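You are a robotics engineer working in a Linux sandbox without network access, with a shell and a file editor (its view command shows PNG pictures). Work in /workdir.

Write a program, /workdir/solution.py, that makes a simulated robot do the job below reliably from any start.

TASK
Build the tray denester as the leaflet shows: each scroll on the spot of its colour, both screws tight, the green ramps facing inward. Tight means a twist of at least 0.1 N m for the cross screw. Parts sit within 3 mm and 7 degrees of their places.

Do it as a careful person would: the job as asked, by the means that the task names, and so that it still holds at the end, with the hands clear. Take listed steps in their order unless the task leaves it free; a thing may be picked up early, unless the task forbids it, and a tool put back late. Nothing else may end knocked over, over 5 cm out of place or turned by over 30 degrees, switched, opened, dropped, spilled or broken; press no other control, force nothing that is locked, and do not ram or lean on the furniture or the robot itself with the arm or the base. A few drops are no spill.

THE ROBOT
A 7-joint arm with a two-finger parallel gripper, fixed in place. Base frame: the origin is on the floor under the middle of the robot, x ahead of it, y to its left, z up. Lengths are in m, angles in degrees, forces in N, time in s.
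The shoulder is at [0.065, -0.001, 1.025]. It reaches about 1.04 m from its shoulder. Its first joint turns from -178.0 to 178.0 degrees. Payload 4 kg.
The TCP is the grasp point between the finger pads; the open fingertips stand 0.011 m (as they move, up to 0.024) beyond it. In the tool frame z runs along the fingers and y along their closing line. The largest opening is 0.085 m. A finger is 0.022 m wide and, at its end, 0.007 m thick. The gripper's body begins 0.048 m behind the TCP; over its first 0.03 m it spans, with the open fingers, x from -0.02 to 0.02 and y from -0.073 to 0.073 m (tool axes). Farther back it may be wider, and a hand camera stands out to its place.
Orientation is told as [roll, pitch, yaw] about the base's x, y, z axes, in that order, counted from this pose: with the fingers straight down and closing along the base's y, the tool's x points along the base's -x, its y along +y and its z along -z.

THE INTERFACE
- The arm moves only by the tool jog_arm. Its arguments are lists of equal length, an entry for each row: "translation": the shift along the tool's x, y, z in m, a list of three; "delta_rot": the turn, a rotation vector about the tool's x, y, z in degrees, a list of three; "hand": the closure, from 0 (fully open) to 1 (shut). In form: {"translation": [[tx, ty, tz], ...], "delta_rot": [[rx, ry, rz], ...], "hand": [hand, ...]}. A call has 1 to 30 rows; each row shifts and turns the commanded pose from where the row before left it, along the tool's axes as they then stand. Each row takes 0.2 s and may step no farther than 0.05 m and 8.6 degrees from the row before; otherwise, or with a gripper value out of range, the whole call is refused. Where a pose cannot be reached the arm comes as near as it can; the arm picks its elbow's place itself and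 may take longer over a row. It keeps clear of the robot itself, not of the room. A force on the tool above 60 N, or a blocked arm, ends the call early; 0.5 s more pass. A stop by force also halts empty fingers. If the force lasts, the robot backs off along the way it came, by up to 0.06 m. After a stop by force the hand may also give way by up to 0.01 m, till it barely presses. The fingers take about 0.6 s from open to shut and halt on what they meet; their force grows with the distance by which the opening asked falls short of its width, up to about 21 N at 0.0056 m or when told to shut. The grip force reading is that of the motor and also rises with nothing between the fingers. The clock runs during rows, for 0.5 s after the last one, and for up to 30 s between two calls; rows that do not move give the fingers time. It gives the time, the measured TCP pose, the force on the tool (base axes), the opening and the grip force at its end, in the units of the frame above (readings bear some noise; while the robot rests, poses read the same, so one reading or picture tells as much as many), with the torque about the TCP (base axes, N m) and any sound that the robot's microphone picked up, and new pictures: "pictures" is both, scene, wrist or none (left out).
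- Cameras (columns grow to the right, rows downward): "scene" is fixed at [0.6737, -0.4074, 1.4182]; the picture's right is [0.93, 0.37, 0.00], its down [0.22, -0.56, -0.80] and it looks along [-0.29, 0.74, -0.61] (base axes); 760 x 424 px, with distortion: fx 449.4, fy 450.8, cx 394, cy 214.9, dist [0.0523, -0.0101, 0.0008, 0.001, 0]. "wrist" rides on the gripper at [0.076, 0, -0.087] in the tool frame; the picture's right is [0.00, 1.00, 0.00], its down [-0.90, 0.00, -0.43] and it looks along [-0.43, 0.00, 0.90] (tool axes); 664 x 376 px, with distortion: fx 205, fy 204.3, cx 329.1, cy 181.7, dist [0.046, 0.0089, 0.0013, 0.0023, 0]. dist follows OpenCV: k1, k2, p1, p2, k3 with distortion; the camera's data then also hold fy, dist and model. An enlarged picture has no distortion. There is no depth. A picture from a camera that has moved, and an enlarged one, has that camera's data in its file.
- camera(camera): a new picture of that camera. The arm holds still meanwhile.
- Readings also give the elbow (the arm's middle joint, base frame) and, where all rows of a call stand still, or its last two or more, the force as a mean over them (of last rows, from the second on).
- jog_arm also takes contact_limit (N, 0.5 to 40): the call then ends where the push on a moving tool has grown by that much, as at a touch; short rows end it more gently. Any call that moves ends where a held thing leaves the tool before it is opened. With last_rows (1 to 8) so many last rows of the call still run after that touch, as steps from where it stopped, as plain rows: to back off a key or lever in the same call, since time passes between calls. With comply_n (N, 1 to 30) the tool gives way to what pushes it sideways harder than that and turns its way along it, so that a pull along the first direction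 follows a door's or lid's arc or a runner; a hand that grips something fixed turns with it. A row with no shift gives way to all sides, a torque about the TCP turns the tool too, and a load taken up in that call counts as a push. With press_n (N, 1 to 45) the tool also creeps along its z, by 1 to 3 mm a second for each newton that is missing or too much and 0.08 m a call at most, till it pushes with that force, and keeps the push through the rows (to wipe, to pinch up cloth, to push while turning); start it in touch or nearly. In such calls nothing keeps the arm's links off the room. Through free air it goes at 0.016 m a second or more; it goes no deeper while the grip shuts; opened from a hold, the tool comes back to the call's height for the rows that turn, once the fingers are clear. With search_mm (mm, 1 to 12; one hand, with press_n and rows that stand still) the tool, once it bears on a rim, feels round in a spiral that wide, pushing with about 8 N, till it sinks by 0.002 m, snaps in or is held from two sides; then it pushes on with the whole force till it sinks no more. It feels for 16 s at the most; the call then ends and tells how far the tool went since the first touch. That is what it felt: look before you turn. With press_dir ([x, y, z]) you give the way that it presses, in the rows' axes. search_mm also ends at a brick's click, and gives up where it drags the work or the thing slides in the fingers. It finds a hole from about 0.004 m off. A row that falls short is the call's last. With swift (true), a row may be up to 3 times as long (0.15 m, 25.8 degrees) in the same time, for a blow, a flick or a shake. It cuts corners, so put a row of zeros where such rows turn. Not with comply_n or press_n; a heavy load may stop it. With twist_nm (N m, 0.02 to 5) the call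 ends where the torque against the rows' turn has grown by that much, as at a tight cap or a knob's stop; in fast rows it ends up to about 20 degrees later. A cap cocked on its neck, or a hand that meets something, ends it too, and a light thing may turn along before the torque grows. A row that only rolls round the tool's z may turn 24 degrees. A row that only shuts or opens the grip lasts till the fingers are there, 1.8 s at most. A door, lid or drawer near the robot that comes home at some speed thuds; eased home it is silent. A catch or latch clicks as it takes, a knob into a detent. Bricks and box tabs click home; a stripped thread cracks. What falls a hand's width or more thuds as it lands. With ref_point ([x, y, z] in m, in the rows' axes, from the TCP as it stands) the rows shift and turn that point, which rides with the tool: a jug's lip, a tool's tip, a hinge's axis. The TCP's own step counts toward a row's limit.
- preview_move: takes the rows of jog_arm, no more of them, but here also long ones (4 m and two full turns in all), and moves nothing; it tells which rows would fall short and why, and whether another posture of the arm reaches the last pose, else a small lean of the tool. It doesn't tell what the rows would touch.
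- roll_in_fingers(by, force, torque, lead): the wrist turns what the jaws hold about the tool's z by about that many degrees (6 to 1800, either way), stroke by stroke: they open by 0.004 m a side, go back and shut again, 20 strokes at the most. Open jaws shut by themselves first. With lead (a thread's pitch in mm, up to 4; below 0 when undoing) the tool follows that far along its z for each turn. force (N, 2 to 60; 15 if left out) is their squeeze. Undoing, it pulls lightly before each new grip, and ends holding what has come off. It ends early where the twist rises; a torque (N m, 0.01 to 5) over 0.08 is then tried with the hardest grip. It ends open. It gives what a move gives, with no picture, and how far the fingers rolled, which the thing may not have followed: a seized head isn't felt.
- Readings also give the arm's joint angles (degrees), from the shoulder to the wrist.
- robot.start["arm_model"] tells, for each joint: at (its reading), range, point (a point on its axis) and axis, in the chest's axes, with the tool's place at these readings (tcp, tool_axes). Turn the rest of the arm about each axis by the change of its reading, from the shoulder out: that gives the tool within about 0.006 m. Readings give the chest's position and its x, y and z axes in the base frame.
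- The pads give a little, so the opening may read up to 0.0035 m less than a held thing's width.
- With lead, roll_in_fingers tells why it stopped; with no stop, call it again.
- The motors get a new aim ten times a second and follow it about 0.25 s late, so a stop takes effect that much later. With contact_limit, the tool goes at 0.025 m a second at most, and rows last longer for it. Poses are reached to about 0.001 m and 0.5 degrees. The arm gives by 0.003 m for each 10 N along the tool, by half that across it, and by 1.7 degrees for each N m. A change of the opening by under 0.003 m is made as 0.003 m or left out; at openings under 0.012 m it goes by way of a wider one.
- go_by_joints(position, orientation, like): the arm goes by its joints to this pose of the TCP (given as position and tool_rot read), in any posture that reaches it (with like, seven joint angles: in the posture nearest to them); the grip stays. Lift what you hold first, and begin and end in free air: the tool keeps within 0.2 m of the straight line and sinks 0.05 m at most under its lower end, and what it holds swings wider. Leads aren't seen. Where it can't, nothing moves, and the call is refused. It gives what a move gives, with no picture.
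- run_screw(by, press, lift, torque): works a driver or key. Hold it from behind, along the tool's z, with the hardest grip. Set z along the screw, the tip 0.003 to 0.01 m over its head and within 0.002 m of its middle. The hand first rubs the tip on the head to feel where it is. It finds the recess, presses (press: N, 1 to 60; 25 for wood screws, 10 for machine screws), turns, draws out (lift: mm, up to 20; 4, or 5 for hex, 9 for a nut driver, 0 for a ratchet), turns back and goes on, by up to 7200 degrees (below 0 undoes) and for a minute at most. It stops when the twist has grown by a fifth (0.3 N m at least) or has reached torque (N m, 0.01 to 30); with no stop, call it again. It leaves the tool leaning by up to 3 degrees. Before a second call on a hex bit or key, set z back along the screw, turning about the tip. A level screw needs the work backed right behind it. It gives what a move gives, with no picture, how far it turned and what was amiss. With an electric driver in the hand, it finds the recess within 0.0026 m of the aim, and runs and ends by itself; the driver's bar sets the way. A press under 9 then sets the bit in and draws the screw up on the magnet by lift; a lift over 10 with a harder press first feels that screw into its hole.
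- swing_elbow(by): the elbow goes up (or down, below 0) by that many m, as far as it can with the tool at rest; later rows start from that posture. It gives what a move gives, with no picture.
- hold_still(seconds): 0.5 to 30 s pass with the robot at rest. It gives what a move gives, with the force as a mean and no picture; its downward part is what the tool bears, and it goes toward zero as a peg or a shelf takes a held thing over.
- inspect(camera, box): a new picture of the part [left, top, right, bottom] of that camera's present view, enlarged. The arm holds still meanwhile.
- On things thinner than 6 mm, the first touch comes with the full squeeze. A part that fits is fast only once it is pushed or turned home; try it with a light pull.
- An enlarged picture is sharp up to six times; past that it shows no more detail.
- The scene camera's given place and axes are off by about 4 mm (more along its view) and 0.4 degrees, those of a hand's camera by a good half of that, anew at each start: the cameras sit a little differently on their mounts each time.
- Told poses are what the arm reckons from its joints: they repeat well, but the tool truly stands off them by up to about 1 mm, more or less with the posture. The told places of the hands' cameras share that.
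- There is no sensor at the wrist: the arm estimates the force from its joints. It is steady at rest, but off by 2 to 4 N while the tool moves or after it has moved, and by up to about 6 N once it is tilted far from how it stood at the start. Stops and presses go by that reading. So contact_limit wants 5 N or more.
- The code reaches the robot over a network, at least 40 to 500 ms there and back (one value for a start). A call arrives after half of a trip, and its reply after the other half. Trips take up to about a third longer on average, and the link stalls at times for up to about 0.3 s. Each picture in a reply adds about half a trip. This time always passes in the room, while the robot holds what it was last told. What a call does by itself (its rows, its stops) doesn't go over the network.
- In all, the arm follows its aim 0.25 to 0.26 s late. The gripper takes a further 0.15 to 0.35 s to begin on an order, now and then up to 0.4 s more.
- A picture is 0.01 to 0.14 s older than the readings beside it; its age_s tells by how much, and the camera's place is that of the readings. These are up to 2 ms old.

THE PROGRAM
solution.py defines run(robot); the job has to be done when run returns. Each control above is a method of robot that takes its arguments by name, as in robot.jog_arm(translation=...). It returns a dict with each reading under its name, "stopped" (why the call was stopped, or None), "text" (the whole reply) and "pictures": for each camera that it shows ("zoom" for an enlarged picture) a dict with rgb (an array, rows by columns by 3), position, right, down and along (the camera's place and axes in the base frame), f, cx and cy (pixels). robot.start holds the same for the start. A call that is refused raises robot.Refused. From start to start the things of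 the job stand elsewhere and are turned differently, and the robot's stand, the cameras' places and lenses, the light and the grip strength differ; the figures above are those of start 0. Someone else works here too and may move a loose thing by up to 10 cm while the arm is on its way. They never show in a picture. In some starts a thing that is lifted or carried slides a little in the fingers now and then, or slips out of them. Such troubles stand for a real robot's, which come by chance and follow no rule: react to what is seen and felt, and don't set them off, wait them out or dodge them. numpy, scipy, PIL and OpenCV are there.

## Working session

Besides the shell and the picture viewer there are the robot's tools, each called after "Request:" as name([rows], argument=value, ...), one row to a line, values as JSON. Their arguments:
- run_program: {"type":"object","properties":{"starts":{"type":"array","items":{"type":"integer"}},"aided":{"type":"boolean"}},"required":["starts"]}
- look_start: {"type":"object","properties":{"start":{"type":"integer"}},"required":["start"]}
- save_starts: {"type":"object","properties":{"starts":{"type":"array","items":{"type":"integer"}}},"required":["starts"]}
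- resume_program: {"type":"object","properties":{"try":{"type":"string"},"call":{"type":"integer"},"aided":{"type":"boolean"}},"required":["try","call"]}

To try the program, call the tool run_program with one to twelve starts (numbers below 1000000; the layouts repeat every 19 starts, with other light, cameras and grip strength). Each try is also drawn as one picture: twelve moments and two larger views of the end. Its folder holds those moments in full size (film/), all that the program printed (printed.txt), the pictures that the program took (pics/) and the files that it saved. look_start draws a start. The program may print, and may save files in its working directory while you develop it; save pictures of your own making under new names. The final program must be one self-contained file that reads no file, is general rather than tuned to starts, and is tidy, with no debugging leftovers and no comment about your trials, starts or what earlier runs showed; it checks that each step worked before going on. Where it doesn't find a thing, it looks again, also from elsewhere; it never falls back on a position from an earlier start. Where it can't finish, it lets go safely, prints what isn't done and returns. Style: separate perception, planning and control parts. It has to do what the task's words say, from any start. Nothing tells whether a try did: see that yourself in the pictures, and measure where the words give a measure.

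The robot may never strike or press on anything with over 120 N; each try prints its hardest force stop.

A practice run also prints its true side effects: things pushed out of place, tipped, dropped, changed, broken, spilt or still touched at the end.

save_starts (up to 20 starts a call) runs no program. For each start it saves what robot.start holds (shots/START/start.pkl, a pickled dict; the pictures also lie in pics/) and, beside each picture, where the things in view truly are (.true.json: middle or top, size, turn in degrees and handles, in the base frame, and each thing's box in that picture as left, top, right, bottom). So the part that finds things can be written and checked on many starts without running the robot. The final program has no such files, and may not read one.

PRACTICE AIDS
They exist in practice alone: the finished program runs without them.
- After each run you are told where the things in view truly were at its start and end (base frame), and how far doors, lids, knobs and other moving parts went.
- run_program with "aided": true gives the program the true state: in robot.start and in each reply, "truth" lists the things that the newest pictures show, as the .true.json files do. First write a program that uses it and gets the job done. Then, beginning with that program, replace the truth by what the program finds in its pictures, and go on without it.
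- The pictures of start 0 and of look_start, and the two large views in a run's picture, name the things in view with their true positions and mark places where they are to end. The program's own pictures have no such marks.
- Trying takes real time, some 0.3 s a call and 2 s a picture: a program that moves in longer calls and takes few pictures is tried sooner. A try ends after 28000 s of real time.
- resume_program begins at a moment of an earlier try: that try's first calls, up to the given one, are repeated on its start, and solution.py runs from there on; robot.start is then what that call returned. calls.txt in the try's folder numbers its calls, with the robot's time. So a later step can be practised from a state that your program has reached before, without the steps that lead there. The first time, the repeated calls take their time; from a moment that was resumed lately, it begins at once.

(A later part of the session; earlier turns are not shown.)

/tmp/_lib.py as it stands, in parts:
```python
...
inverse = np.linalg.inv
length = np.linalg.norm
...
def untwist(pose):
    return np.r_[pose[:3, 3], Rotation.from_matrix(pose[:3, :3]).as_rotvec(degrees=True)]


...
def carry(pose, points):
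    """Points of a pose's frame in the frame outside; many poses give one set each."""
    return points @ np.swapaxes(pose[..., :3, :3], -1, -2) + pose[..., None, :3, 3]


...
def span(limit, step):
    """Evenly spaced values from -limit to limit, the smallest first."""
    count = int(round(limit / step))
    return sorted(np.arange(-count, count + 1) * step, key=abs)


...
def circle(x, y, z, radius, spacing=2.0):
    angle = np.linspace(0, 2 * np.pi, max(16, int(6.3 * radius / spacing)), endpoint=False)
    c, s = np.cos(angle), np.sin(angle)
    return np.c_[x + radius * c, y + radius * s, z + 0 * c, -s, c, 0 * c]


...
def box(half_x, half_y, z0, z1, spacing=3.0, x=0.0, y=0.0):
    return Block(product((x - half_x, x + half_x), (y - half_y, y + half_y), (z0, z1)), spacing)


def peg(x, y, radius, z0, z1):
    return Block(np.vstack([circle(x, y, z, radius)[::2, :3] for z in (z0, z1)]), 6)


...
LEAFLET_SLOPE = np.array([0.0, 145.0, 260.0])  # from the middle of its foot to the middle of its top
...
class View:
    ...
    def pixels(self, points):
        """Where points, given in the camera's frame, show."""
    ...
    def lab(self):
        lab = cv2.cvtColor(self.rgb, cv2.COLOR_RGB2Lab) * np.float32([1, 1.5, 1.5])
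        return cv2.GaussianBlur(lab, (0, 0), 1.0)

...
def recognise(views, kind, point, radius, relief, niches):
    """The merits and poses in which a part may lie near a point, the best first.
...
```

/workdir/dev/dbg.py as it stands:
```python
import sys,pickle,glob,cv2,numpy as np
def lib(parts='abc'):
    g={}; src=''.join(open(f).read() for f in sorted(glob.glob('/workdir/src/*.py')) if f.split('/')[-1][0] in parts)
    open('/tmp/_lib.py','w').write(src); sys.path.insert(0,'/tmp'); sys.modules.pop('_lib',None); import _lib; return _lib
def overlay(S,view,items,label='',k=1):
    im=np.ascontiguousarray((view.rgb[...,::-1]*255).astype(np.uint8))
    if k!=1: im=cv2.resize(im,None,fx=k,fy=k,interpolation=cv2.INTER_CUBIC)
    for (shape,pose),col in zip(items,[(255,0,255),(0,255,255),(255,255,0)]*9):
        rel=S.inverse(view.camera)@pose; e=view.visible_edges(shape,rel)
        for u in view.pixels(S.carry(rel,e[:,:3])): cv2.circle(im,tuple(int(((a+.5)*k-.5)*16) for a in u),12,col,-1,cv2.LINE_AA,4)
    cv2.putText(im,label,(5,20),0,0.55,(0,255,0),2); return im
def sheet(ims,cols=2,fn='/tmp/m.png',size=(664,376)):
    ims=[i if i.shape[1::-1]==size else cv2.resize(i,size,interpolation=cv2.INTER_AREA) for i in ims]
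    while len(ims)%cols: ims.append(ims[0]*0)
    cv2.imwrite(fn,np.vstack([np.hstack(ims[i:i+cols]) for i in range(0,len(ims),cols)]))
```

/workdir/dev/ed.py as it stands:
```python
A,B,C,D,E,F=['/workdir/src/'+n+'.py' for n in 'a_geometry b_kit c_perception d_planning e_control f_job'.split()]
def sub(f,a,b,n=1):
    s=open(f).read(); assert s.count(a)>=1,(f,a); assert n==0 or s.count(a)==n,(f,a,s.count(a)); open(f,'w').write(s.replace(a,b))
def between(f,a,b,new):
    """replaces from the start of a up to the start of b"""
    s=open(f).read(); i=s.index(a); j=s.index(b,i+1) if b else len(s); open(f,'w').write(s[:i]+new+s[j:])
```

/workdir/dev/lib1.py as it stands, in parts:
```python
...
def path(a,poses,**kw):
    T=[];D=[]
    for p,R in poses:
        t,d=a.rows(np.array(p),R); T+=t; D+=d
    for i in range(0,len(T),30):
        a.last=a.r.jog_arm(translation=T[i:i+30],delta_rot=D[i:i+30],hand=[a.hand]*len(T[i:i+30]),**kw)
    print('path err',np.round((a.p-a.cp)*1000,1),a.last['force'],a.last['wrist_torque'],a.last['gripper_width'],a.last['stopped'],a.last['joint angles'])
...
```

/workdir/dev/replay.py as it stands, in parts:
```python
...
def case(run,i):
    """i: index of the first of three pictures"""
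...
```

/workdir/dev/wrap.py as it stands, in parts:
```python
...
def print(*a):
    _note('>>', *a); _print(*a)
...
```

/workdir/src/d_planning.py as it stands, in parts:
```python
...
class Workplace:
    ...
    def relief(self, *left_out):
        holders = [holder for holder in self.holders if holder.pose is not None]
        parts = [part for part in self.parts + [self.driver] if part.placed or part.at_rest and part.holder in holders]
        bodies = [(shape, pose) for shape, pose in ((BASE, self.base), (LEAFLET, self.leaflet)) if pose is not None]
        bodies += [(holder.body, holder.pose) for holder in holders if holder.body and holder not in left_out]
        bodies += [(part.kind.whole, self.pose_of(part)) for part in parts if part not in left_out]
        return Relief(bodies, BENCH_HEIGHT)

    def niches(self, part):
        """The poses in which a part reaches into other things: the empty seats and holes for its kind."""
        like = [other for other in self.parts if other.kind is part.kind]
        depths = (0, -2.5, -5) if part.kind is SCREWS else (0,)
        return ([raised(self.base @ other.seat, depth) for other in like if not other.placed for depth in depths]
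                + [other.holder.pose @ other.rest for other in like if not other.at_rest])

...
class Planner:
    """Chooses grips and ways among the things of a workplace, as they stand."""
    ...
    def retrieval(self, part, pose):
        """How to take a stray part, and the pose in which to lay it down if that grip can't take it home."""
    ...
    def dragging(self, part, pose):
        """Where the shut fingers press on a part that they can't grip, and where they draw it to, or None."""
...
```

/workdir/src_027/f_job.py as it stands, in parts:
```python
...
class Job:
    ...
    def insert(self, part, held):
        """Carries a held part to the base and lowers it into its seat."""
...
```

View /tmp/m.png

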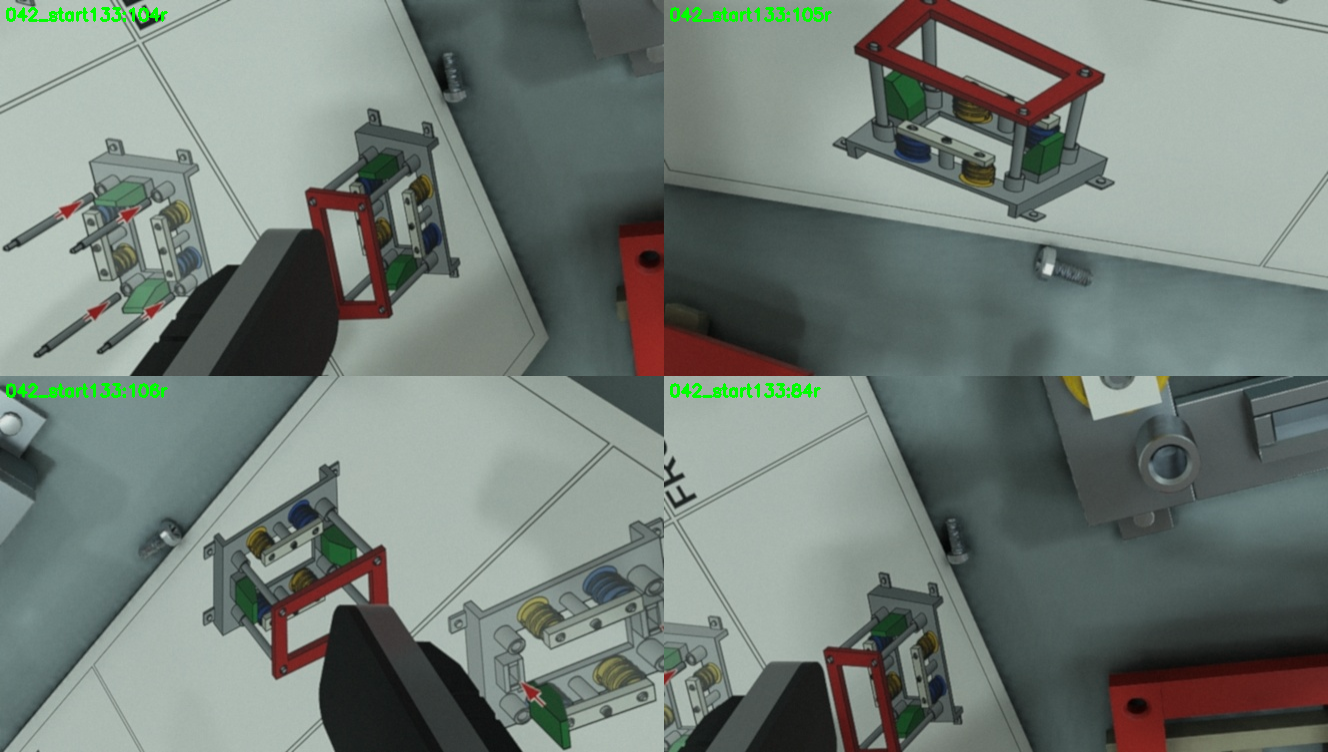

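```bash
cd /workdir; grep -n 'LEAFLET' src/*.py; sed -n '/^def find_leaflet/,/^def /p;/^def recognise/,$p' src/c_perception.py; sed -n '/^class Relief/,$p' src/a_geometry.py
```

```text
src/b_kit.py:32:LEAFLET_SLOPE = np.array([0.0, 145.0, 260.0])  # from the middle of its foot to the middle of its top
src/b_kit.py:33:LEAFLET = Shape(bulk=[box(222, 9, 0, 32.5 * step, 15, y=18 * step - 17) for step in range(1, 9)])
src/b_kit.py:34:LEAFLET_FACE = np.array([(x, -12, 0) + share * LEAFLET_SLOPE for x in span(220, 20) for share in np.linspace(0, 1, 12)])
src/c_perception.py:98:            if shape is LEAFLET:
src/c_perception.py:99:                points = carry(relative, LEAFLET_FACE)
src/c_perception.py:332:    side = np.linspace(0.05, 0.95, 12)[:, None] * LEAFLET_SLOPE
src/c_perception.py:333:    inside = np.vstack([foot + 0.02 * LEAFLET_SLOPE, side + (203, 0, 0), side - (203, 0, 0)])
src/d_planning.py:216:        bodies = [(shape, pose) for shape, pose in ((BASE, self.base), (LEAFLET, self.leaflet)) if pose is not None]
def find_leaflet(views, bench):
    """The pose, behind the middle of the bench, at which a white sheet stands out best along its foot and sides."""
    trials = bench @ at(40, 190) @ twist(list(product(span(160, 8), span(96, 8), [0], [0], [0], span(30, 3))))
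    foot = np.linspace(-200, 200, 30)[:, None] * (1, 0, 0)
    side = np.linspace(0.05, 0.95, 12)[:, None] * LEAFLET_SLOPE
    inside = np.vstack([foot + 0.02 * LEAFLET_SLOPE, side + (203, 0, 0), side - (203, 0, 0)])
    outside = np.vstack([foot - (0, 10, 0), side + (220, 0, 0), side - (220, 0, 0)])
    score = 0
    for view in views:
        lighter, darker = (view.sample(view.lab[..., 0], carry(trials, points)) for points in (inside, outside))
        score = score + (np.clip(lighter - darker, -10, 15) * (darker > 20)).sum(1)
    return trials[score.argmax()]


def has_colour(view, kind, pose):
def recognise(views, kind, point, radius, relief, niches):
    """The merits and poses in which a part may lie near a point, the best first.

    It rests on the relief and can't reach into it, unless it is at one of the poses in `niches`.
    """
    astray, found = kind.astray, []
    for view in views:
        view.screens = [(relief, np.eye(4))]
    for niche in niches:
        if length((niche[:3, 3] - point)[:2]) < radius:
            merit, pose = polish(views, astray, niche, kind.play)
            if length(pose[:2, 3] - niche[:2, 3]) < 4 and any(has_colour(view, kind, pose) for view in views):
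                found.append((merit, pose))
    views = [view.without(relief.bodies) for view in views]
    for guess in hunt(views, kind, point, radius, relief)[:40]:
        merit, pose = polish(views, astray, guess)
        if relief.admits(carry(pose, core_of(kind.whole)), 3) and astray.tilt(pose) < 42:
            floating = relief.headroom(carry(pose, kind.whole.surface), 2) > 7
            found.append((merit + astray.faint - 0.15 * floating, pose))
    return sorted(found, key=lambda item: -item[0])


def with_spin(views, kind, pose):
    """An upright scroll's pose, turned to where the end of its coil makes a step in its outline."""
    rings = np.array([circle(0, 0, 29.9, radius, radius / 57.2)[:, :3] for radius in (16.8, 17.3, 17.8)])
    way, best, needed = kind.shape.solids[-1].way, 0, 0.25
    for view in views:
        seen = fit(view, kind.shape, pose, (1, 1, 0.01, 0.01, 0.01, 0.01))[0]
        tint = np.median(view.sample(view.lab, carry(seen, rings * (0.65, 0.65, 1.14))), axis=(0, 1))[1:]
        cover = np.clip(view.sample(view.lab, carry(seen, rings))[..., 1:] @ tint / (tint @ tint), 0, 0.8).mean(0)
        step = np.mean([np.roll(cover, way * k) - np.roll(cover, -way * k) for k in range(1, 11)], axis=0)
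        if step.max() > needed:
            best, needed = step.argmax() * 360 / len(step), step.max()
    return pose @ at(yaw=best)


def calibrate(views, guess, mount):
    """The base's pose and the camera's pose on the hand, from views of the bare base."""
    search = span(9, 1.5), span(9, 1.5), span(9, 3), [0], [0], span(4, 1)
    probe = BASE.outline[::25]
    fits = [fit(view, BASE, guess, (5, 5, 5, 0.5, 0.5, 3), search) for view in views]
    if min(support for _, support in fits) < 0.45:
        raise Trouble("the base doesn't show clearly")
    spread = np.array([4, 4, 5, 0.4, 0.4, 0.4, 20, 20, 20, 0.01, 0.01, 10])

    def misfit(values):
        on_hand, base = mount @ twist(values[:6]), guess @ twist(values[6:])
        return np.r_[np.ravel([carry(view.tool @ on_hand @ inverse(view.camera) @ pose, probe) - carry(base, probe)
                               for view, (pose, _) in zip(views, fits)]), values / spread]

    values = least_squares(misfit, np.zeros(12)).x
    return refine(views, guess @ twist(values[6:]), mount @ twist(values[:6]), 5.0)


def refine(views, base, mount, height_play):
    """The same, from values that are nearly right; the base's height moves by about `height_play`.

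    In each view the hand may stand a little off its told place.
    """
    def relatives(values):
        return [inverse(view.tool @ at(*off) @ mount @ twist(values[:6])) @ base @ twist(values[6:12])
                for view, off in zip(views, values[12:].reshape(-1, 3))]

    spread = (2, 2, 5, 0.5, 0.5, 0.5, 2, 2, height_play, 0.001, 0.001, 1) + (0.5, 0.5, 0.5) * len(views)
    values = adjust(views, BASE, relatives, spread, (1.5, 1.0, 0.7, 0.6))
    return base @ twist(values[6:12]), mount @ twist(values[:6])


class Eyes:
    """Takes the pictures."""

    def __init__(self, arm):
        self.arm, self.wide = arm, View(arm.reading["pictures"]["wrist"])
        self.mount = inverse(arm.pose) @ self.wide.camera

    def scene(self):
        return View(self.arm.picture("scene"))

    def wrist(self, shape=None, pose=None, margin=8):
        """A view from the hand, enlarged to show a shape at a pose if these are given."""
        frame = None
        if shape is not None:
            points = carry(inverse(self.arm.pose @ self.mount) @ pose, shape.outline)
            size = self.wide.size
            pixels = np.clip(self.wide.pixels(points), 0, size)
            needed = np.ptp(pixels, axis=0) + 2 * margin * self.wide.focal / max(points[:, 2].mean(), 50)
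            half = size / 2 * max((needed / size).max(), 1 / 6)
            if half[0] < 0.45 * size[0]:
                middle = np.clip((pixels.min(0) + pixels.max(0)) / 2, half, size - half)
                frame = np.r_[middle - half, middle + half].tolist()
        return View(self.arm.picture("wrist", frame), self.arm.pose, self.mount, self.arm.opening)


class Relief:
    """The heights, mm by mm, of shapes that stand at their poses on a level ground."""

    HALF = 1200

    def __init__(self, bodies, ground):
        self.bodies = bodies
        self.points = np.vstack([carry(pose, shape.surface) for shape, pose in bodies] or [np.zeros((0, 3))])
        heights = np.full((2 * self.HALF, 2 * self.HALF), ground, np.float32)
        for hull in (carry(pose, solid.hull) for shape, pose in bodies for solid in shape.matter):
            cells, faces = self.cells(hull), np.unique(ConvexHull(hull).equations.round(4), axis=0)
            outline = cv2.convexHull(cells - cells.min(0))
            cover = cv2.fillConvexPoly(np.zeros(np.ptp(cells, axis=0)[::-1] + 1, np.uint8), outline, 1)
            x, y = (np.argwhere(cover)[:, ::-1] + cells.min(0)).T
            a, b, c, d = some(faces[faces[:, 2] > 0.2], 8).T[..., None]
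            tops = (-(a * (x - self.HALF) + b * (y - self.HALF) + d) / c).min(0)
            heights[y, x] = np.maximum(heights[y, x], np.minimum(tops, hull[:, 2].max()))
        self.maps = {0: heights}

    def cells(self, points):
        return np.clip(points[..., :2] + self.HALF + 0.5, 0, 2 * self.HALF - 1).astype(np.int32)

    def height(self, points, margin=0):
        """The greatest height within `margin` of each point."""
        if margin not in self.maps:
            disc = cv2.getStructuringElement(cv2.MORPH_ELLIPSE, (2 * margin + 1, 2 * margin + 1))
            self.maps[margin] = cv2.dilate(self.maps[0], disc)
        cells = self.cells(points)
        return self.maps[margin][cells[..., 1], cells[..., 0]]

    def headroom(self, points, margin=0):
        """How far the points could sink before one touches something."""
        return (points[:, 2] - self.height(points, margin)).min()

    def admits(self, points, slack):
        """Whether all the points are in free air or in a hollow, to within `slack`."""
        free = points[:, 2] > self.height(points) - slack
        for shape, pose in self.bodies:
            if shape.hollow:
                free |= shape.hollow.contains(carry(inverse(pose), points))
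        return free.all()

    def contains(self, points):
        return points[..., 2] < self.height(points) - 2
```

```bash
cd /workdir; sed -n '/^class Solid/,/^class Relief/p' src/a_geometry.py; sed -n 1,75p src/b_kit.py; sed -n 85,112p src/c_perception.py
```

```text
# ======================================================================================
# The kit and the hand: shapes, places and grips
# ======================================================================================

CORNERS = list(product((-1, 1), (-1, 1)))
DOWN = turn(y=180)
BENCH_HEIGHT = 740.0
FINGERTIP = 24.0

# The base's frame lies in the middle of its plate's top, x along the bench, y away from the robot.
PLATE_HEIGHT = 30.0
POST = np.array([0.0, -64.0, 35.0])
BAR_TOP = 45.0
SLOT_WALL = 67.5
BASE = Shape(marks=[circle(40 * i, 67.3 * j, 0.1, 19.4, 3) for i, j in CORNERS]
             + [circle(80.2 * i, 54.1 * j, 24.6, 10.8) for i, j in CORNERS]
             + [rectangle(40 * i, 64 * j, 11.5, 4.75, 4.75, 3) for i, j in CORNERS]
             + [circle(0, 64 * j, POST[2], 7.5) for j in (-1, 1)]
             + [rectangle(80 * i, 0, 15, 5.5, 14.3, 3) for i in (-1, 1)]
             + [rectangle(0, 0, 0, 67.3, 47, 6)],
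             bulk=[solid for i in (-1, 1) for solid in (
                 box(107.5, 22.5, -30, 0, 5, y=69.5 * i), box(20, 47, -30, 0, 5, x=87.5 * i),
                 box(12, 21.5, 0, 15, 4, x=80 * i), peg(0, 64 * i, 7.5, 0, POST[2]))]
             + [solid for i, j in CORNERS for solid in (
                 peg(80 * i, 54 * j, 11, 0, 24.6), box(4.8, 4.8, 0, 11.5, 5, 40 * i, 64 * j),
                 box(11, 11, -30, -24, 6, 118 * i, 72 * j))],
             hollow=box(110, 95, -33, -5))
BASE_PATTERN = [("blue" if i == j else "yellow", PLATE_HEIGHT, [(40 * i, 67 * j, 16, 16, 1)]) for i, j in CORNERS]

# Every other frame lies in the middle of the thing's underside; the driver's lies at its tip
# and the leaflet's in the middle of its foot.
LEAFLET_SLOPE = np.array([0.0, 145.0, 260.0])  # from the middle of its foot to the middle of its top
LEAFLET = Shape(bulk=[box(222, 9, 0, 32.5 * step, 15, y=18 * step - 17) for step in range(1, 9)])
LEAFLET_FACE = np.array([(x, -12, 0) + share * LEAFLET_SLOPE for x in span(220, 20) for share in np.linspace(0, 1, 12)])
BOARD = Shape([box(130, 70, 0, 20, 6)])
FITTED_BOARD = Shape(BOARD.solids, bulk=[box(3.5, 20, 20, 27, 5, x, -34) for x in (-89, -49, 49, 89)]
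                     + [peg(x, 35, 5, 20, 34) for x in (-100, -45)] + [box(10, 19, 20, 34, 5, x, 35) for x in (25, 95)])
BOARD_PATTERN = [("tan", 20, [(0, 0, 130, 70, 1), (-145, 0, 10, 70, -0.25), (145, 0, 10, 70, -0.25),
                              (0, -85, 130, 10, -0.25), (0, 85, 130, 10, -0.25)])]
BAR = Shape([box(53.2, 11.1, 0, 9.9)], holes=[(-40, 0, 9, 4.5), (0, 0, 9, 3.25), (40, 0, 9, 4.5)],
            hollow=box(56, 24, -35, 2))
SCREW = Shape([Lathe([(5.35, 16), (5.35, 18.5), (4.3, 19.8)], [1, 2], 0.8)])
WHOLE_SCREW = Shape([Lathe(SCREW.solids[0].profile, [0, 1, 2], 0.8),
                     Lathe([(2.2, 0), (2.7, 0.5), (2.7, 16)], [1], 0.8)])
GUIDE = Shape([Block([(x, y, z) for y in (-19.9, 19.9)
                      for x, z in ((11.9, 14.3), (11.9, 65.8), (3, 65.8), (-11.9, 33.3), (-11.9, 14.3))], 2)])
WHOLE_GUIDE = Shape(GUIDE.solids + [box(5, 13.8, 0, 14.3, 2)])
ROD = Shape([Lathe([(6, 0), (6, 124)], [0, 1], 2.5),
             Lathe([(4, 124), (4, 138.1), (1.55, 140.6)], [1, 2], 1.0)])
WHOLE_ROD = Shape([Lathe([(6, 0), (6, 124)], [0], 5), Lathe([(4, 124), (4, 138.1), (1.55, 140.6)], [1, 2], 0.8)],
                  [circle(0, 0, 124, 6, 0.8)])
FRAME = Shape(marks=[rectangle(0, 0, 9.5, 94, 66), rectangle(0, 0, 9.5, 71.2, 41.5)],
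              holes=[(80 * i, 54 * j, 8, 4.3) for i, j in CORNERS],
              bulk=[solid for i in (-1, 1) for solid in (
                  box(94, 12.2, 0, 9.5, 5, y=53.8 * i), box(11.4, 41.5, 0, 9.5, 5, x=82.6 * i))])
FRAME_REST = Shape(bulk=[box(6, 72, 0, 12, 5, x=45 * i) for i in (-1, 1)] + [box(39, 8, 0, 8, 5)])
FRAME_PATTERN = [("red", 21, [(0, -54, 94, 11, 0.25), (0, 54, 94, 11, 0.25), (-82, 0, 11, 42, 0.25),
                              (82, 0, 11, 42, 0.25), (0, 0, 60, 30, -1)])]
DRIVER = Shape([Lathe([(0.5, 0), (3, 4.5), (3, 102.4)], [1], 1.5),
                Lathe([(5, 102.4), (10.5, 103), (12.9, 107), (13, 112), (11.9, 120), (12.3, 127), (15.2, 143),
                       (15.7, 152), (15.9, 194), (15, 199), (10, 202.7)], [-1], 2.5)],
               [circle(0, 0, 15.3, 3, 1), circle(0, 0, 126.8, 12.3), circle(0, 0, 187.7, 15.9)])
BIT = Shape([Lathe([(3, 4.5), (3, 40)], [], 0.8)],
            [circle(0, 0, 16.5, 3, 0.4)] + [segment((0, 3 * j, 4.4), (0, j, 3), 0.4) for j in (-1, 1)])
DRIVER_PATTERN = [("blue", 18, [(43, 0, 10, 9, 1)]),
                  ("dark", 18, [(0, 0, 26, 11, 1), (0, 30, 26, 6, -0.3), (0, -30, 26, 6, -0.3)]),
                  ("blue", 18, [(-38, 0, 6, 10, 1)])]
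DRIVER_GRIP = 156.0
DRIVER_WIDTH = 31.7
DRIVER_LYING = at(DRIVER_GRIP, 0, 6.6) @ turn(y=-86.5)
DRIVER_TILTS = [(3 * abs(tilt), turned_about((-14, 0, 195) if tilt < 0 else (0, 0, 0), (0, tilt, 0), at()))
                for tilt in (-12, -8, -4, 4, 8)]  # with their costs; only its butt or its tip is then on the bench


def scroll_shape(way):
        if colour not in self.masks:
            hue, saturation, value = self.hsv
            h0, h1, s0, s1, v0, v1 = COLOURS[colour]
            self.masks[colour] = np.float32(((hue - h0) % 360 <= h1 - h0) & (saturation >= s0) & (saturation <= s1)
                                            & (value >= v0) & (value <= v1))
        return self.masks[colour]

    def without(self, bodies):
        """A copy from which the edges of known things and the leaflet's print are taken out."""
        view, sheet = copy(self), np.zeros_like(self.blot)
        view.blot, view.fields, view.grain = np.zeros_like(self.blot), {}, self.grain
        for shape, pose in bodies:
            relative = inverse(self.camera) @ pose
            if shape is LEAFLET:
                points = carry(relative, LEAFLET_FACE)
                if (points[:, 2] > 30).any():
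                    cv2.fillConvexPoly(sheet, cv2.convexHull(np.int32(self.pixels(points[points[:, 2] > 30]))), 1)
            elif len(edges := self.visible_edges(Shape(shape.matter, shape.marks), relative)):
                ends = [self.pixels(carry(relative, edges[:, :3] + far * edges[:, 3:])) for far in (-2.5, 2.5)]
                width = 1 + int(2.5 * np.median(self.scale(relative, edges)))
                cv2.polylines(view.blot, np.int32(np.stack(ends, 1).round()), False, 1, width)
        view.slopes = [slope * ((1 - view.blot) * (1 - sheet))[..., None] for slope in self.slopes]
        return view

    def visible_edges(self, shape, relative):
        """The edges that show of a shape whose pose in the camera's frame is `relative`."""
        eye = inverse(relative)[:3, 3]
        edges = shape.edges(eye)
```

```bash
cd /workdir; cat > /tmp/lf.py <<'E'
import sys; sys.path.insert(0,'/workdir/dev')
from replay import *
views,w,part,r,T=case('042_start133',104)
print('leaflet in base',untwist(inverse(w.base)@w.leaflet).round(1))
print('screw in leaflet',carry(inverse(w.leaflet),np.array([[523,621,744.]])), 'in base',carry(inverse(w.base),np.array([[523,621,744.]])))
print(r.keys(), T)
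ims=[]
for v in views:
    im=cv2.cvtColor(v.rgb,cv2.COLOR_RGB2BGR).copy() if hasattr(v,'rgb') else None
    if im is None: im=cv2.cvtColor(v.lab.astype(np.float32),cv2.COLOR_Lab2BGR); im=(im*255).astype(np.uint8)
    P=carry(w.leaflet,np.array([(x,0,0) for x in range(-220,221,4)]+[(x*1.0,0,0)+s*LEAFLET_SLOPE for x in(-210,210) for s in np.linspace(0,1,60)]))
    px=v.pixels(carry(inverse(v.camera),P))
    for p in px: cv2.circle(im,(int(p[0]),int(p[1])),2,(255,0,255),-1)
    ims.append(im)
cv2.imwrite('/tmp/m.png',np.vstack([np.hstack(ims[:2]),np.hstack([ims[2],0*ims[2]])]))
E
python /tmp/lf.py
```

```text
leaflet in base [-56. 166. -30.   0.  -0.   3.]
screw in leaflet [[-54.50439916  -9.48831614   3.69886711]] in base [[-109.93341186  153.67184549  -26.30113289]]
dict_keys(['kind', 'point', 'radius', 'found', 'views', 'state']) [{'name': 'cross screw', 'centre': [0.523, 0.621, 0.744], 'size': [0.011, 0.011, 0.02], 'yaw': 74.0, 'tilt': 79, 'foot_top_z': [0.736, 0.752]}][ WARN:0@0.444] global loadsave.cpp:1063 imwrite_ Unsupported depth image for selected encoder is fallbacked to CV_8U.
```

```bash
cd /workdir; grep -n 'def peg\|def box\|^class \|def core_of' src/a_geometry.py src/c_perception.py; sed -n '/^class Block/,/^class Relief/p' src/a_geometry.py; sed -n '/def visible_edges/,/def scale/p' src/c_perception.py | head -40; python dev/pics.py 3 042_start133:90r 042_start133:91r 042_start133:92r 042_start133:87r 042_start133:88r 042_start133:89r >/dev/null
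```

```text
src/a_geometry.py:22:class Trouble(Exception):
src/a_geometry.py:26:class Lost(Exception):
src/a_geometry.py:157:class Block:
src/a_geometry.py:176:class Lathe:
src/a_geometry.py:205:class Coil:
src/a_geometry.py:233:class Shape:
src/a_geometry.py:276:def box(half_x, half_y, z0, z1, spacing=3.0, x=0.0, y=0.0):
src/a_geometry.py:280:def peg(x, y, radius, z0, z1):
src/a_geometry.py:284:class Relief:
src/c_perception.py:20:class View:
src/c_perception.py:357:def core_of(shape):
src/c_perception.py:523:class Eyes:
class Block:
    """A convex solid with flat faces."""

    def __init__(self, corners, spacing=3.0):
        corners = np.array(list(corners), float)
        self.planes = np.unique(ConvexHull(corners).equations.round(5), axis=0)
        on = abs(corners @ self.planes[:, :3].T + self.planes[:, 3]) < 0.01
        self.lines = np.vstack([segment(corners[i], corners[j], spacing)
                                for i, j in combinations(range(len(corners)), 2)
                                if (on[i] & on[j]).sum() > 1])
        self.hull = np.vstack([corners, self.lines[:, :3]])

    def edges(self, eye):
        return self.lines

    def contains(self, points):
        return (points @ self.planes[:, :3].T + self.planes[:, 3]).max(-1) < -0.15


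class Lathe:
    """A round solid about z, from (radius, z) pairs going up; `rims` are those that show.

    `lines` run along it: -1 and 1 are its two sides, and those between are the streaks on shiny metal.
    """

    def __init__(self, profile, rims, spacing=2.0, lines=(-1, 1)):
        self.profile, self.spacing, self.lines = np.array(profile, float), spacing, lines
        self.rims = [circle(0, 0, profile[k][1], profile[k][0], spacing) for k in rims]
        self.hull = np.vstack([circle(0, 0, z, radius, 4)[:, :3] for radius, z in profile])

    def edges(self, eye):
        found = list(self.rims)
        for (r0, z0), (r1, z1) in zip(self.profile, self.profile[1:]):
            if z1 == z0:
                continue
            cosine = (r0 + (r1 - r0) / (z1 - z0) * (eye[2] - z0)) / (np.hypot(*eye[:2]) + 1e-9)
            for side in self.lines if abs(cosine) < 1 else ():
                angle = np.arctan2(eye[1], eye[0]) + side * np.arccos(cosine)
                c, s = np.cos(angle), np.sin(angle)
                found.append(segment((r0 * c, r0 * s, z0), (r1 * c, r1 * s, z1), self.spacing))
        return np.vstack(found or [np.zeros((0, 6))])

    def contains(self, points):
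        radius, z = self.profile.T
        limit = np.interp(points[..., 2], z, radius, left=0, right=0)
        return np.hypot(points[..., 0], points[..., 1]) < limit - 0.15


class Coil:
    """A round ridge that winds about z in whole turns from the x side; `way` is 1 or -1.

    Its edges show only outside the radius `core`.
    """

    def __init__(self, radius, thickness, z0, pitch, turns, way, core=0.0):
        self.radius, self.thickness, self.core = radius, thickness, core
        self.z0, self.pitch, self.turns, self.way = z0, pitch, turns, way
        share = np.linspace(0, turns, 50 * turns)
        c, s = np.cos(2 * np.pi * share), way * np.sin(2 * np.pi * share)
        self.spine = np.c_[radius * c, radius * s, z0 + pitch * share]
        self.course = unit(np.gradient(self.spine, axis=0))
        self.hull = self.spine + thickness * np.c_[c, s, 0 * c]

    def edges(self, eye):
        aside = self.thickness * unit(np.cross(self.course, eye - self.spine))
        flanks = [self.spine + side * aside for side in (-1, 1)]
        edges = np.vstack([np.c_[flank, unit(np.gradient(flank, axis=0))] for flank in flanks])
        return edges[np.hypot(edges[:, 0], edges[:, 1]) > self.core]

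    def contains(self, points):
        share = self.way * np.arctan2(points[..., 1], points[..., 0]) / (2 * np.pi) % 1
        level = (points[..., 2] - self.z0) / self.pitch - share
        off = (level - np.clip(level.round(), 0, self.turns - 1)) * self.pitch
        return np.hypot(np.hypot(points[..., 0], points[..., 1]) - self.radius, off) < self.thickness - 0.15


class Shape:
    """Solids, further edges that lie on them, and upright holes, each as (x, y, z of its rim, radius).

    `bulk` holds further solids, whose edges aren't looked for, and `hollow` is the free room under them.
    """

    def __init__(self, solids=(), marks=(), holes=(), bulk=(), hollow=None):
        self.solids, self.matter = list(solids), list(solids) + list(bulk)
        self.holes, self.hollow = holes, hollow
        self.marks = list(marks) + [circle(*hole, 1.2) for hole in holes]

    def edges(self, eye):
        return np.vstack([solid.edges(eye) for solid in self.solids] + self.marks)

    def contains(self, points):
        inside = np.zeros(points.shape[:-1], bool)
        for solid in self.solids:
            inside |= solid.contains(points)
        for x, y, _, radius in self.holes:
            inside &= np.hypot(points[..., 0] - x, points[..., 1] - y) > radius + 1.5
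        return inside

    @cached_property
    def outline(self):
        """Points on all the edges that may show."""
        eyes = ((900, 0, 0), (0, 900, 0))
        return np.unique(np.vstack([self.edges(np.array(eye, float))[:, :3] for eye in eyes]), axis=0)

    @cached_property
    def surface(self):
        """Points all round the shape, to keep the hand clear of."""
        return np.vstack([solid.hull for solid in self.matter] + ([self.outline[::2]] if self.solids else []))

    @cached_property
    def middle(self):
        return (self.outline.min(0) + self.outline.max(0)) / 2

    def resting(self, attitude):
        """The pose in which the shape, turned to an attitude, rests on the plane z = 0 over the origin."""
        pose = attitude @ at(*-self.middle)
        return raised(pose, -carry(pose, self.surface)[:, 2].min())


def box(half_x, half_y, z0, z1, spacing=3.0, x=0.0, y=0.0):
    return Block(product((x - half_x, x + half_x), (y - half_y, y + half_y), (z0, z1)), spacing)


def peg(x, y, radius, z0, z1):
    return Block(np.vstack([circle(x, y, z, radius)[::2, :3] for z in (z0, z1)]), 6)


class Relief:
    def visible_edges(self, shape, relative):
        """The edges that show of a shape whose pose in the camera's frame is `relative`."""
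        eye = inverse(relative)[:3, 3]
        edges = shape.edges(eye)
        edges = edges[self.inside(self.pixels(carry(relative, edges[:, :3])), 4)]
        rays = sight_lines(edges, eye)
        hidden = shape.contains(rays).any(1)
        rays = carry(self.camera @ relative, rays)
        for screen, pose in self.screens:
            hidden |= screen.contains(carry(inverse(pose), rays)).any(1)
        if self.tool is not None:
            hidden |= (finger_gap(carry(inverse(self.tool), rays), self.opening) < 0).any(1)
        return edges[~hidden]

    def traces(self, edges, relative):
        """The pixels of edges and the directions across them."""
        here = self.pixels(carry(relative, edges[:, :3]))
        along = unit(self.pixels(carry(relative, edges[:, :3] + 0.1 * edges[:, 3:])) - here)
        return here, along[..., ::-1] * [1, -1]

    def nearest_edges(self, here, across, reach):
        """How far across from each pixel the picture has an edge, and whether it has one."""
        steps = np.arange(-np.ceil(reach) - 1.5, np.ceil(reach) + 1.6, 0.5)
        along = across[:, ::-1] * [1, -1]
        spots = (here[:, None, None] + across[:, None, None] * steps[:, None, None]
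                 + along[:, None, None] * np.array([-1.5, 0, 1.5])[:, None])
        profile = np.stack([map_coordinates(self.lab[..., k], [spots[..., 1], spots[..., 0]], order=1,
                                            mode="nearest").mean(2) for k in range(3)], -1)
        contrast = length(profile[:, 4:] - profile[:, :-4], axis=2)
        before, peak, after, steps = contrast[:, :-2], contrast[:, 1:-1], contrast[:, 2:], steps[3:-3]
        merit = np.sqrt(peak) * np.exp(-(steps / reach) ** 2)
        merit *= (peak >= before) & (peak > after) & (peak > self.grain)
        best = np.arange(len(here)), merit.argmax(1)
        fine = 0.25 * (before - after) / np.minimum(before + after - 2 * peak, -1e-6)
        return (steps + fine)[best], merit[best] > 0

    def scale(self, relative, edges):
```

View /tmp/m.png

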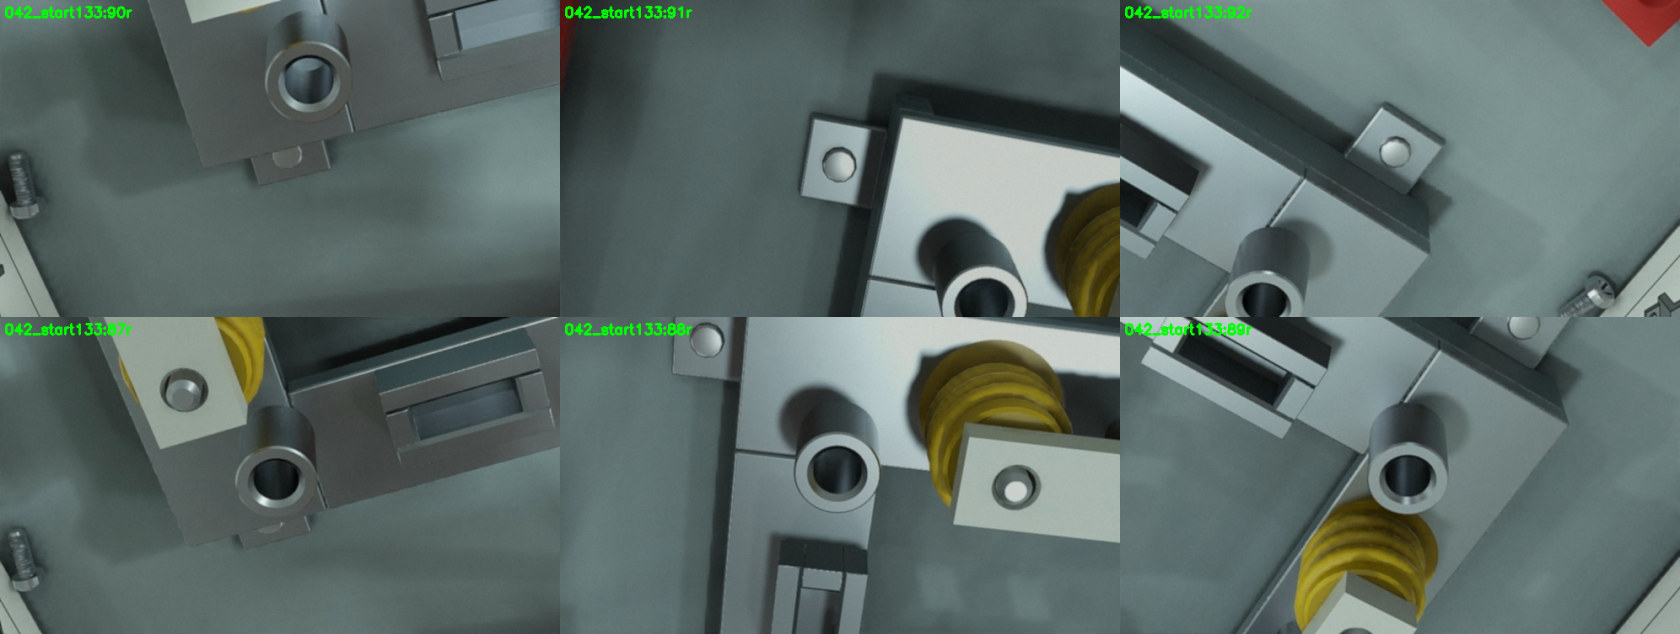

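```bash
cd /workdir; cp -r src src_042; cat dev/screw_rec.py; python - <<'E'
import sys; sys.path.insert(0,'dev')
from ed import *
sub(B,"""box(11, 11, -30, -24, 6, 118 * i, 72 * j))],""","""peg(80 * i, 54 * j, 6.8, 24, 24.7), box(11, 11, -30, -24, 6, 118 * i, 72 * j),
                 peg(118 * i, 72 * j, 4.4, -24, -23))],""")
sub(B,"for step in range(1, 9)])","for step in range(2, 9)])")
sub(B,"[(x, -12, 0) + share * LEAFLET_SLOPE for x in span(220, 20) for share in np.linspace(0, 1, 12)]","[(x, 0, 0) + share * LEAFLET_SLOPE for x in span(220, 20) for share in np.linspace(0, 1, 12)]")
E
cat > /tmp/lf2.py <<'E'
import sys; sys.path.insert(0,'/workdir/dev')
from replay import *
for i in map(int,sys.argv[1:]):
    views,w,part,r,T=case('042_start133',i)
    f=recognise(views,part.kind,r['point'],r['radius'],w.relief(),w.niches(part))
    print(i,r['radius'],'was',[(round(m,2),p[:3,3].round().tolist()) for m,p in r['found'][:1]],'now',[(round(m,2),p[:3,3].round().tolist(),round(p[2,2],1)) for m,p in f[:3]],flush=True)
    if f and length(f[0][1][:3,3]-(523,621,744))<15:
        pl=Planner(w,part); g,l=pl.retrieval(part,f[0][1]); d=pl.dragging(part,f[0][1]); print('  grip',g is not None,l is not None,'drag',None if d is None else [untwist(inverse(w.leaflet)@x).round().tolist() for x in d])
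E
python /tmp/lf2.py 72 75 84 87 90 104
```

```text
import sys; sys.path.insert(0,'/workdir/dev')
from replay import *
import re
todo=[]
for d in sorted(glob.glob('/workdir/runs/03[1-9]_*')+glob.glob('/workdir/runs/04*_*')):
    try: txt=open(d+'/log.txt').read()
    except FileNotFoundError: continue
    for m in re.finditer(r'REC cross screw pic (\d+) r25 ([\d.]+) .*?off(-?\d+)',txt):
        if float(m[2])>=0.47: todo.append((d.split('/')[-1],int(m[1]),float(m[2]),int(m[3])))
shapes={r:Shape([Lathe(SCREW.solids[0].profile,[0,1,2],0.8),Lathe([(r-0.5,0),(r,0.5),(r,16)],[1],0.8)]) for r in (3,2.7)}
for run,i,old,off in todo:
    try: views,w,part,r,T=case(run,i)
    except Exception as x: print(run,i,'skip'); continue
    out=[]
    for rad,sh in shapes.items():
        part.kind.astray.likenesses=[sh]
        f=recognise(views,part.kind,r['point'],r['radius'],w.relief(),w.niches(part))
        out.append('%.2f %s'%(f[0][0],carry(f[0][1],sh.middle[None])[0].round()) if f else '-')
    print(run,i,'logged %.2f off %d'%(old,off),' | '.join(out),flush=True)
72 90 was [(np.float64(0.67), [587.0, 420.0, 809.0])] now [(np.float64(0.64), [451.0, 395.0, 773.0], np.float64(-0.2)), (np.float64(0.54), [467.0, 388.0, 803.0], np.float64(-0.2)), (np.float64(0.54), [467.0, 389.0, 804.0], np.float64(-0.2))]
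75 24.984054574340053 was [(np.float64(0.49), [589.0, 416.0, 810.0])] now [(np.float64(0.15), [571.0, 392.0, 741.0], np.float64(0.2)), (np.float64(0.15), [569.0, 398.0, 741.0], np.float64(0.2)), (np.float64(0.15), [565.0, 402.0, 741.0], np.float64(0.2))]
84 90 was [(np.float64(0.68), [474.0, 529.0, 809.0])] now [(np.float64(0.71), [517.0, 624.0, 752.0], np.float64(-0.9)), (np.float64(0.68), [521.0, 621.0, 755.0], np.float64(-0.9)), (np.float64(0.65), [521.0, 621.0, 756.0], np.float64(-0.9))]
  grip False False drag None
87 24.984054574340053 was [(np.float64(0.47), [477.0, 531.0, 808.0])] now [(np.float64(0.15), [493.0, 523.0, 760.0], np.float64(-1.0)), (np.float64(0.15), [493.0, 523.0, 760.0], np.float64(-1.0)), (np.float64(0.15), [492.0, 504.0, 760.0], np.float64(-0.9))]
90 24.984054574340053 was [(np.float64(0.56), [459.0, 571.0, 762.0])] now [(np.float64(0.33), [465.0, 571.0, 758.0], np.float64(-0.8)), (np.float64(0.01), [463.0, 574.0, 852.0], np.float64(-1.0)), (np.float64(0.01), [471.0, 579.0, 832.0], np.float64(-0.1))]
104 90 was [(np.float64(0.06), [511.0, 599.0, 738.0])] now [(np.float64(0.65), [529.0, 614.0, 741.0], np.float64(0.3)), (np.float64(0.64), [529.0, 615.0, 740.0], np.float64(0.3)), (np.float64(0.64), [529.0, 615.0, 740.0], np.float64(0.3))]
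  grip False False drag None
```

```bash
cd /workdir; sed -n '/^class Astray/,/^class Holder/p' src/b_kit.py; grep -n 'Astray(' -A4 src/b_kit.py | sed -n 1,60p | grep -i -A4 'SCREW' | head -20
```

```text
class Astray:
    """How a sort of part is found and taken when it has left its holder."""
    likenesses: list        # its shape for the search: first the one that is found most easily, last the truest
    cell: float             # the step of the search
    extent: tuple           # its half sizes along those axes whose direction shows
    lies: list              # the attitudes in which it can rest
    pinches: list           # where it can be gripped, the best first
    tint: tuple = None      # what shows on it, a colour or "glint", and lines inside it along which that shows
    faint: float = 0.0      # by how much its edges show less than those of other parts
    lays: list = ()         # the attitudes in which it may be laid down to be gripped anew, the best first
    shallower: float = 6.0  # how much higher than in its holder it may be gripped
    hole: float = 0.0       # the depth of its hole in the holder
    fall: float = 0.0       # how much of that it slides down by itself
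    ways: tuple = (0, 180)  # the turns about its z with which it goes back into the holder
    round: bool = False

    @cached_property
    def attitudes(self):
        """Its lies in all directions and tilted, as finely as the search needs."""
        tilts = sorted((tilt for tilt in product(span(33, 3), repeat=2) if length(tilt) < 34), key=length)
        yaws = twist([(0, 0, 0, 0, 0, yaw) for yaw in range(0, 360, 2)])
        spins = (0, 90, 180, 270) if self.round and self.extent[0] else (0,)
        poses = np.concatenate([turn(*tilt) @ yaws @ lie @ at(yaw=spin)
                                for tilt, lie, spin in product(tilts, self.lies, spins)])
        return poses[thinned((poses[:, :3, :3] * self.extent).reshape(-1, 9), 2.2 * self.cell)]

    def righted(self, pose):
        """The same pose, but with its x upward if it is round and doesn't stand upright."""
        return pose @ at(yaw=bearing(pose[2])) if self.round and pose[2, 2] < 0.7 else pose

    def tilt(self, pose):
        """By how much a pose is tilted from the nearest lie."""
        if self.round:
            return min(abs(angle_between(pose[2, :3], UP) - angle_between(lie[2, :3], UP)) for lie in self.lies)
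        return min(angle_between(pose[2, :3], lie[2, :3]) for lie in self.lies)


@dataclass(eq=False)
class Kind:
    """What all parts of one sort share."""
    name: str
    shape: Shape     # as it shows in its holder and in its seat
    whole: Shape
    colour: str      # "" for bare metal or white
    width: float     # between the pads
    depth: float     # how far it goes into its seat
    spins: tuple     # turns about z with which it fits its seat
    play: tuple      # how far it may sit from its place in its holder
    clarity: float   # the share of its edges that has to show there
    grips: list
    astray: Astray


ROUND = tuple(range(0, 360, 45))
ANY_WAY = tuple(span(180, 15)[:-1])
LYING = turn(y=-90)
SCROLLS = {colour: Kind(
    f"{colour} scroll", scroll_shape(way), scroll_shape(way), colour, 35.3, 12, (0,), (3, 3, 0.5, 0.2, 0.2, 0.3), 0.7,
    grips((0, 0, 20), 8, (35, 145), span(10, 10)) + grips((0, 0, 20), 8, (215, 325), span(10, 10), 10),
    Astray([scroll_likeness(way)], 2, (4, 0, 26), [at(), LYING, turn(y=-150)],
           pinches((23, 28, 16), 23, 35.3) + pinches((23,), 23, 35.3, (45, -45, 90, -90)),
           (colour, [circle(0, 0, z, 13) for z in (3, 17, 31)]), lays=[LYING], shallower=12, ways=ANY_WAY, round=True))
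    for colour, way in (("blue", -1), ("yellow", 1))}
BARS = Kind(
    "bearing bar", BAR, BAR, "", 22, 13, (0, 180), (3, 3, 0.5, 0.2, 0.2, 3), 0.7,
    [grip for x in span(8, 8) for grip in grips((x, 0, 5), 14, (0, 180), span(10, 10), 0.5 * abs(x))],
    Astray([BAR], 2, (53, 11, 0), [at(), turn(x=90)], [(at(x, 0, 5), 22, 0.3 * abs(x)) for x in span(48, 16)]))
SCREWS = Kind(
    "cross screw", SCREW, WHOLE_SCREW, "", 10.4, 11, ROUND, (3, 3, 0.3, 0.01, 0.01, 0.01), 0.6,
    grips((0, 0, 18), 21, ROUND),
    Astray([WHOLE_SCREW], 1, (0, 0, 12), [turn(y=-79), DOWN],
           pinches((17.3,), 17.3, 10.4) + [(at(z=10) @ turn(x=90), 19.6, 15), (at(z=7), 6, 25)],
           ("glint", [circle(0, 0, z, radius) for z, radius in ((2, 2), (7, 2), (12, 2), (18, 4))]),
           faint=0.15, lays=[turn(y=-79)], shallower=1, hole=13, fall=8.5, ways=ANY_WAY, round=True))
GUIDE_LIES = [turn(y=90), turn(x=90), turn(x=-90), turn(y=-115)]
GUIDES = Kind(
    "end guide", GUIDE, WHOLE_GUIDE, "green", 40, 13, (0,), (3, 3, 0.5, 0.5, 0.5, 3), 0.7,
    grips((5, 0, 45), 13, (0,), span(24, 6)) + grips((5, 0, 45), 13, (180,), span(24, 6), 3),
    Astray([WHOLE_GUIDE], 3, (0, 20, 30), [at()] + GUIDE_LIES,
           pinches((38,), 38, 40, x=3) + pinches((28, 20), 28, 23.8, (90,)) + pinches((26, 50), 38, 40, x=4)
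           + [(at(0, y, 26, 90), 23.8, 12) for y in (-13, 13)],
           ("green", [rectangle(x, 0, z, half, 17) for x, z, half in ((0, 17, 9), (0, 32, 9), (7.5, 63, 2))]),
           lays=GUIDE_LIES, shallower=12, hole=12, fall=5.5))
RODS = Kind(
    "guide rod", ROD, WHOLE_ROD, "", 11.9, 25, ROUND, (3, 3, 0.5, 1, 1, 0.01), 0.65,
    grips((0, 0, 107), 12, (90, 270), span(24, 6)),
    Astray([rod_likeness((-1, -0.3, 0, 0.3, 1)), rod_likeness((-1, 1))], 2, (0, 0, 70), [at(), LYING],
           pinches((70, 84, 56, 98, 112, 42, 28), 70, 11.9),
           lays=[LYING], shallower=12, hole=17, fall=7.5, ways=ANY_WAY, round=True))
FRAMES = Kind(
    "top frame", FRAME, FRAME, "red", 23.5, 17, (0, 180), (3, 3, 0.7, 0.2, 0.2, 3), 0.5,
    [grip for side in (-1, 1) for grip in grips((0, 54 * side, 5), 9.5, (0, 180), span(24, 6))
     + grips((82.6 * side, 0, 5), 9.5, (90, 270), span(30, 6), 6)],
    Astray([Shape(FRAME.matter)], 7, (94, 66, 0), [at(), turn(x=60), turn(y=60), turn(42, 42), turn(42, -42)],
           [(at(yaw=yaw) @ at(x, y, 5), 23.5, 0.2 * (abs(x) + y - 54))
            for yaw, y in ((0, 54), (180, 54), (90, 82.6), (270, 82.6)) for x in span(22, 22)],
           ("red", [rectangle(0, 0, 5, 82.6, 54)])))
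DRIVERS = Kind(
    "driver", DRIVER, DRIVER, "", DRIVER_WIDTH, 0, (0,), (3, 3, 0.5, 0.01, 0.2, 3), 0.5, [],
    Astray([DRIVER], 3, (0, 0, 100), [turn(y=-86.5)], pinches((156, 170, 184), 156, DRIVER_WIDTH),
           ways=span(42, 6), round=True))


@dataclass(eq=False)
class Holder:
208-SCREWS = Kind(
209-    "cross screw", SCREW, WHOLE_SCREW, "", 10.4, 11, ROUND, (3, 3, 0.3, 0.01, 0.01, 0.01), 0.6,
210-    grips((0, 0, 18), 21, ROUND),
211:    Astray([WHOLE_SCREW], 1, (0, 0, 12), [turn(y=-79), DOWN],
212-           pinches((17.3,), 17.3, 10.4) + [(at(z=10) @ turn(x=90), 19.6, 15), (at(z=7), 6, 25)],
213-           ("glint", [circle(0, 0, z, radius) for z, radius in ((2, 2), (7, 2), (12, 2), (18, 4))]),
214-           faint=0.15, lays=[turn(y=-79)], shallower=1, hole=13, fall=8.5, ways=ANY_WAY, round=True))
215-GUIDE_LIES = [turn(y=90), turn(x=90), turn(x=-90), turn(y=-115)]
```

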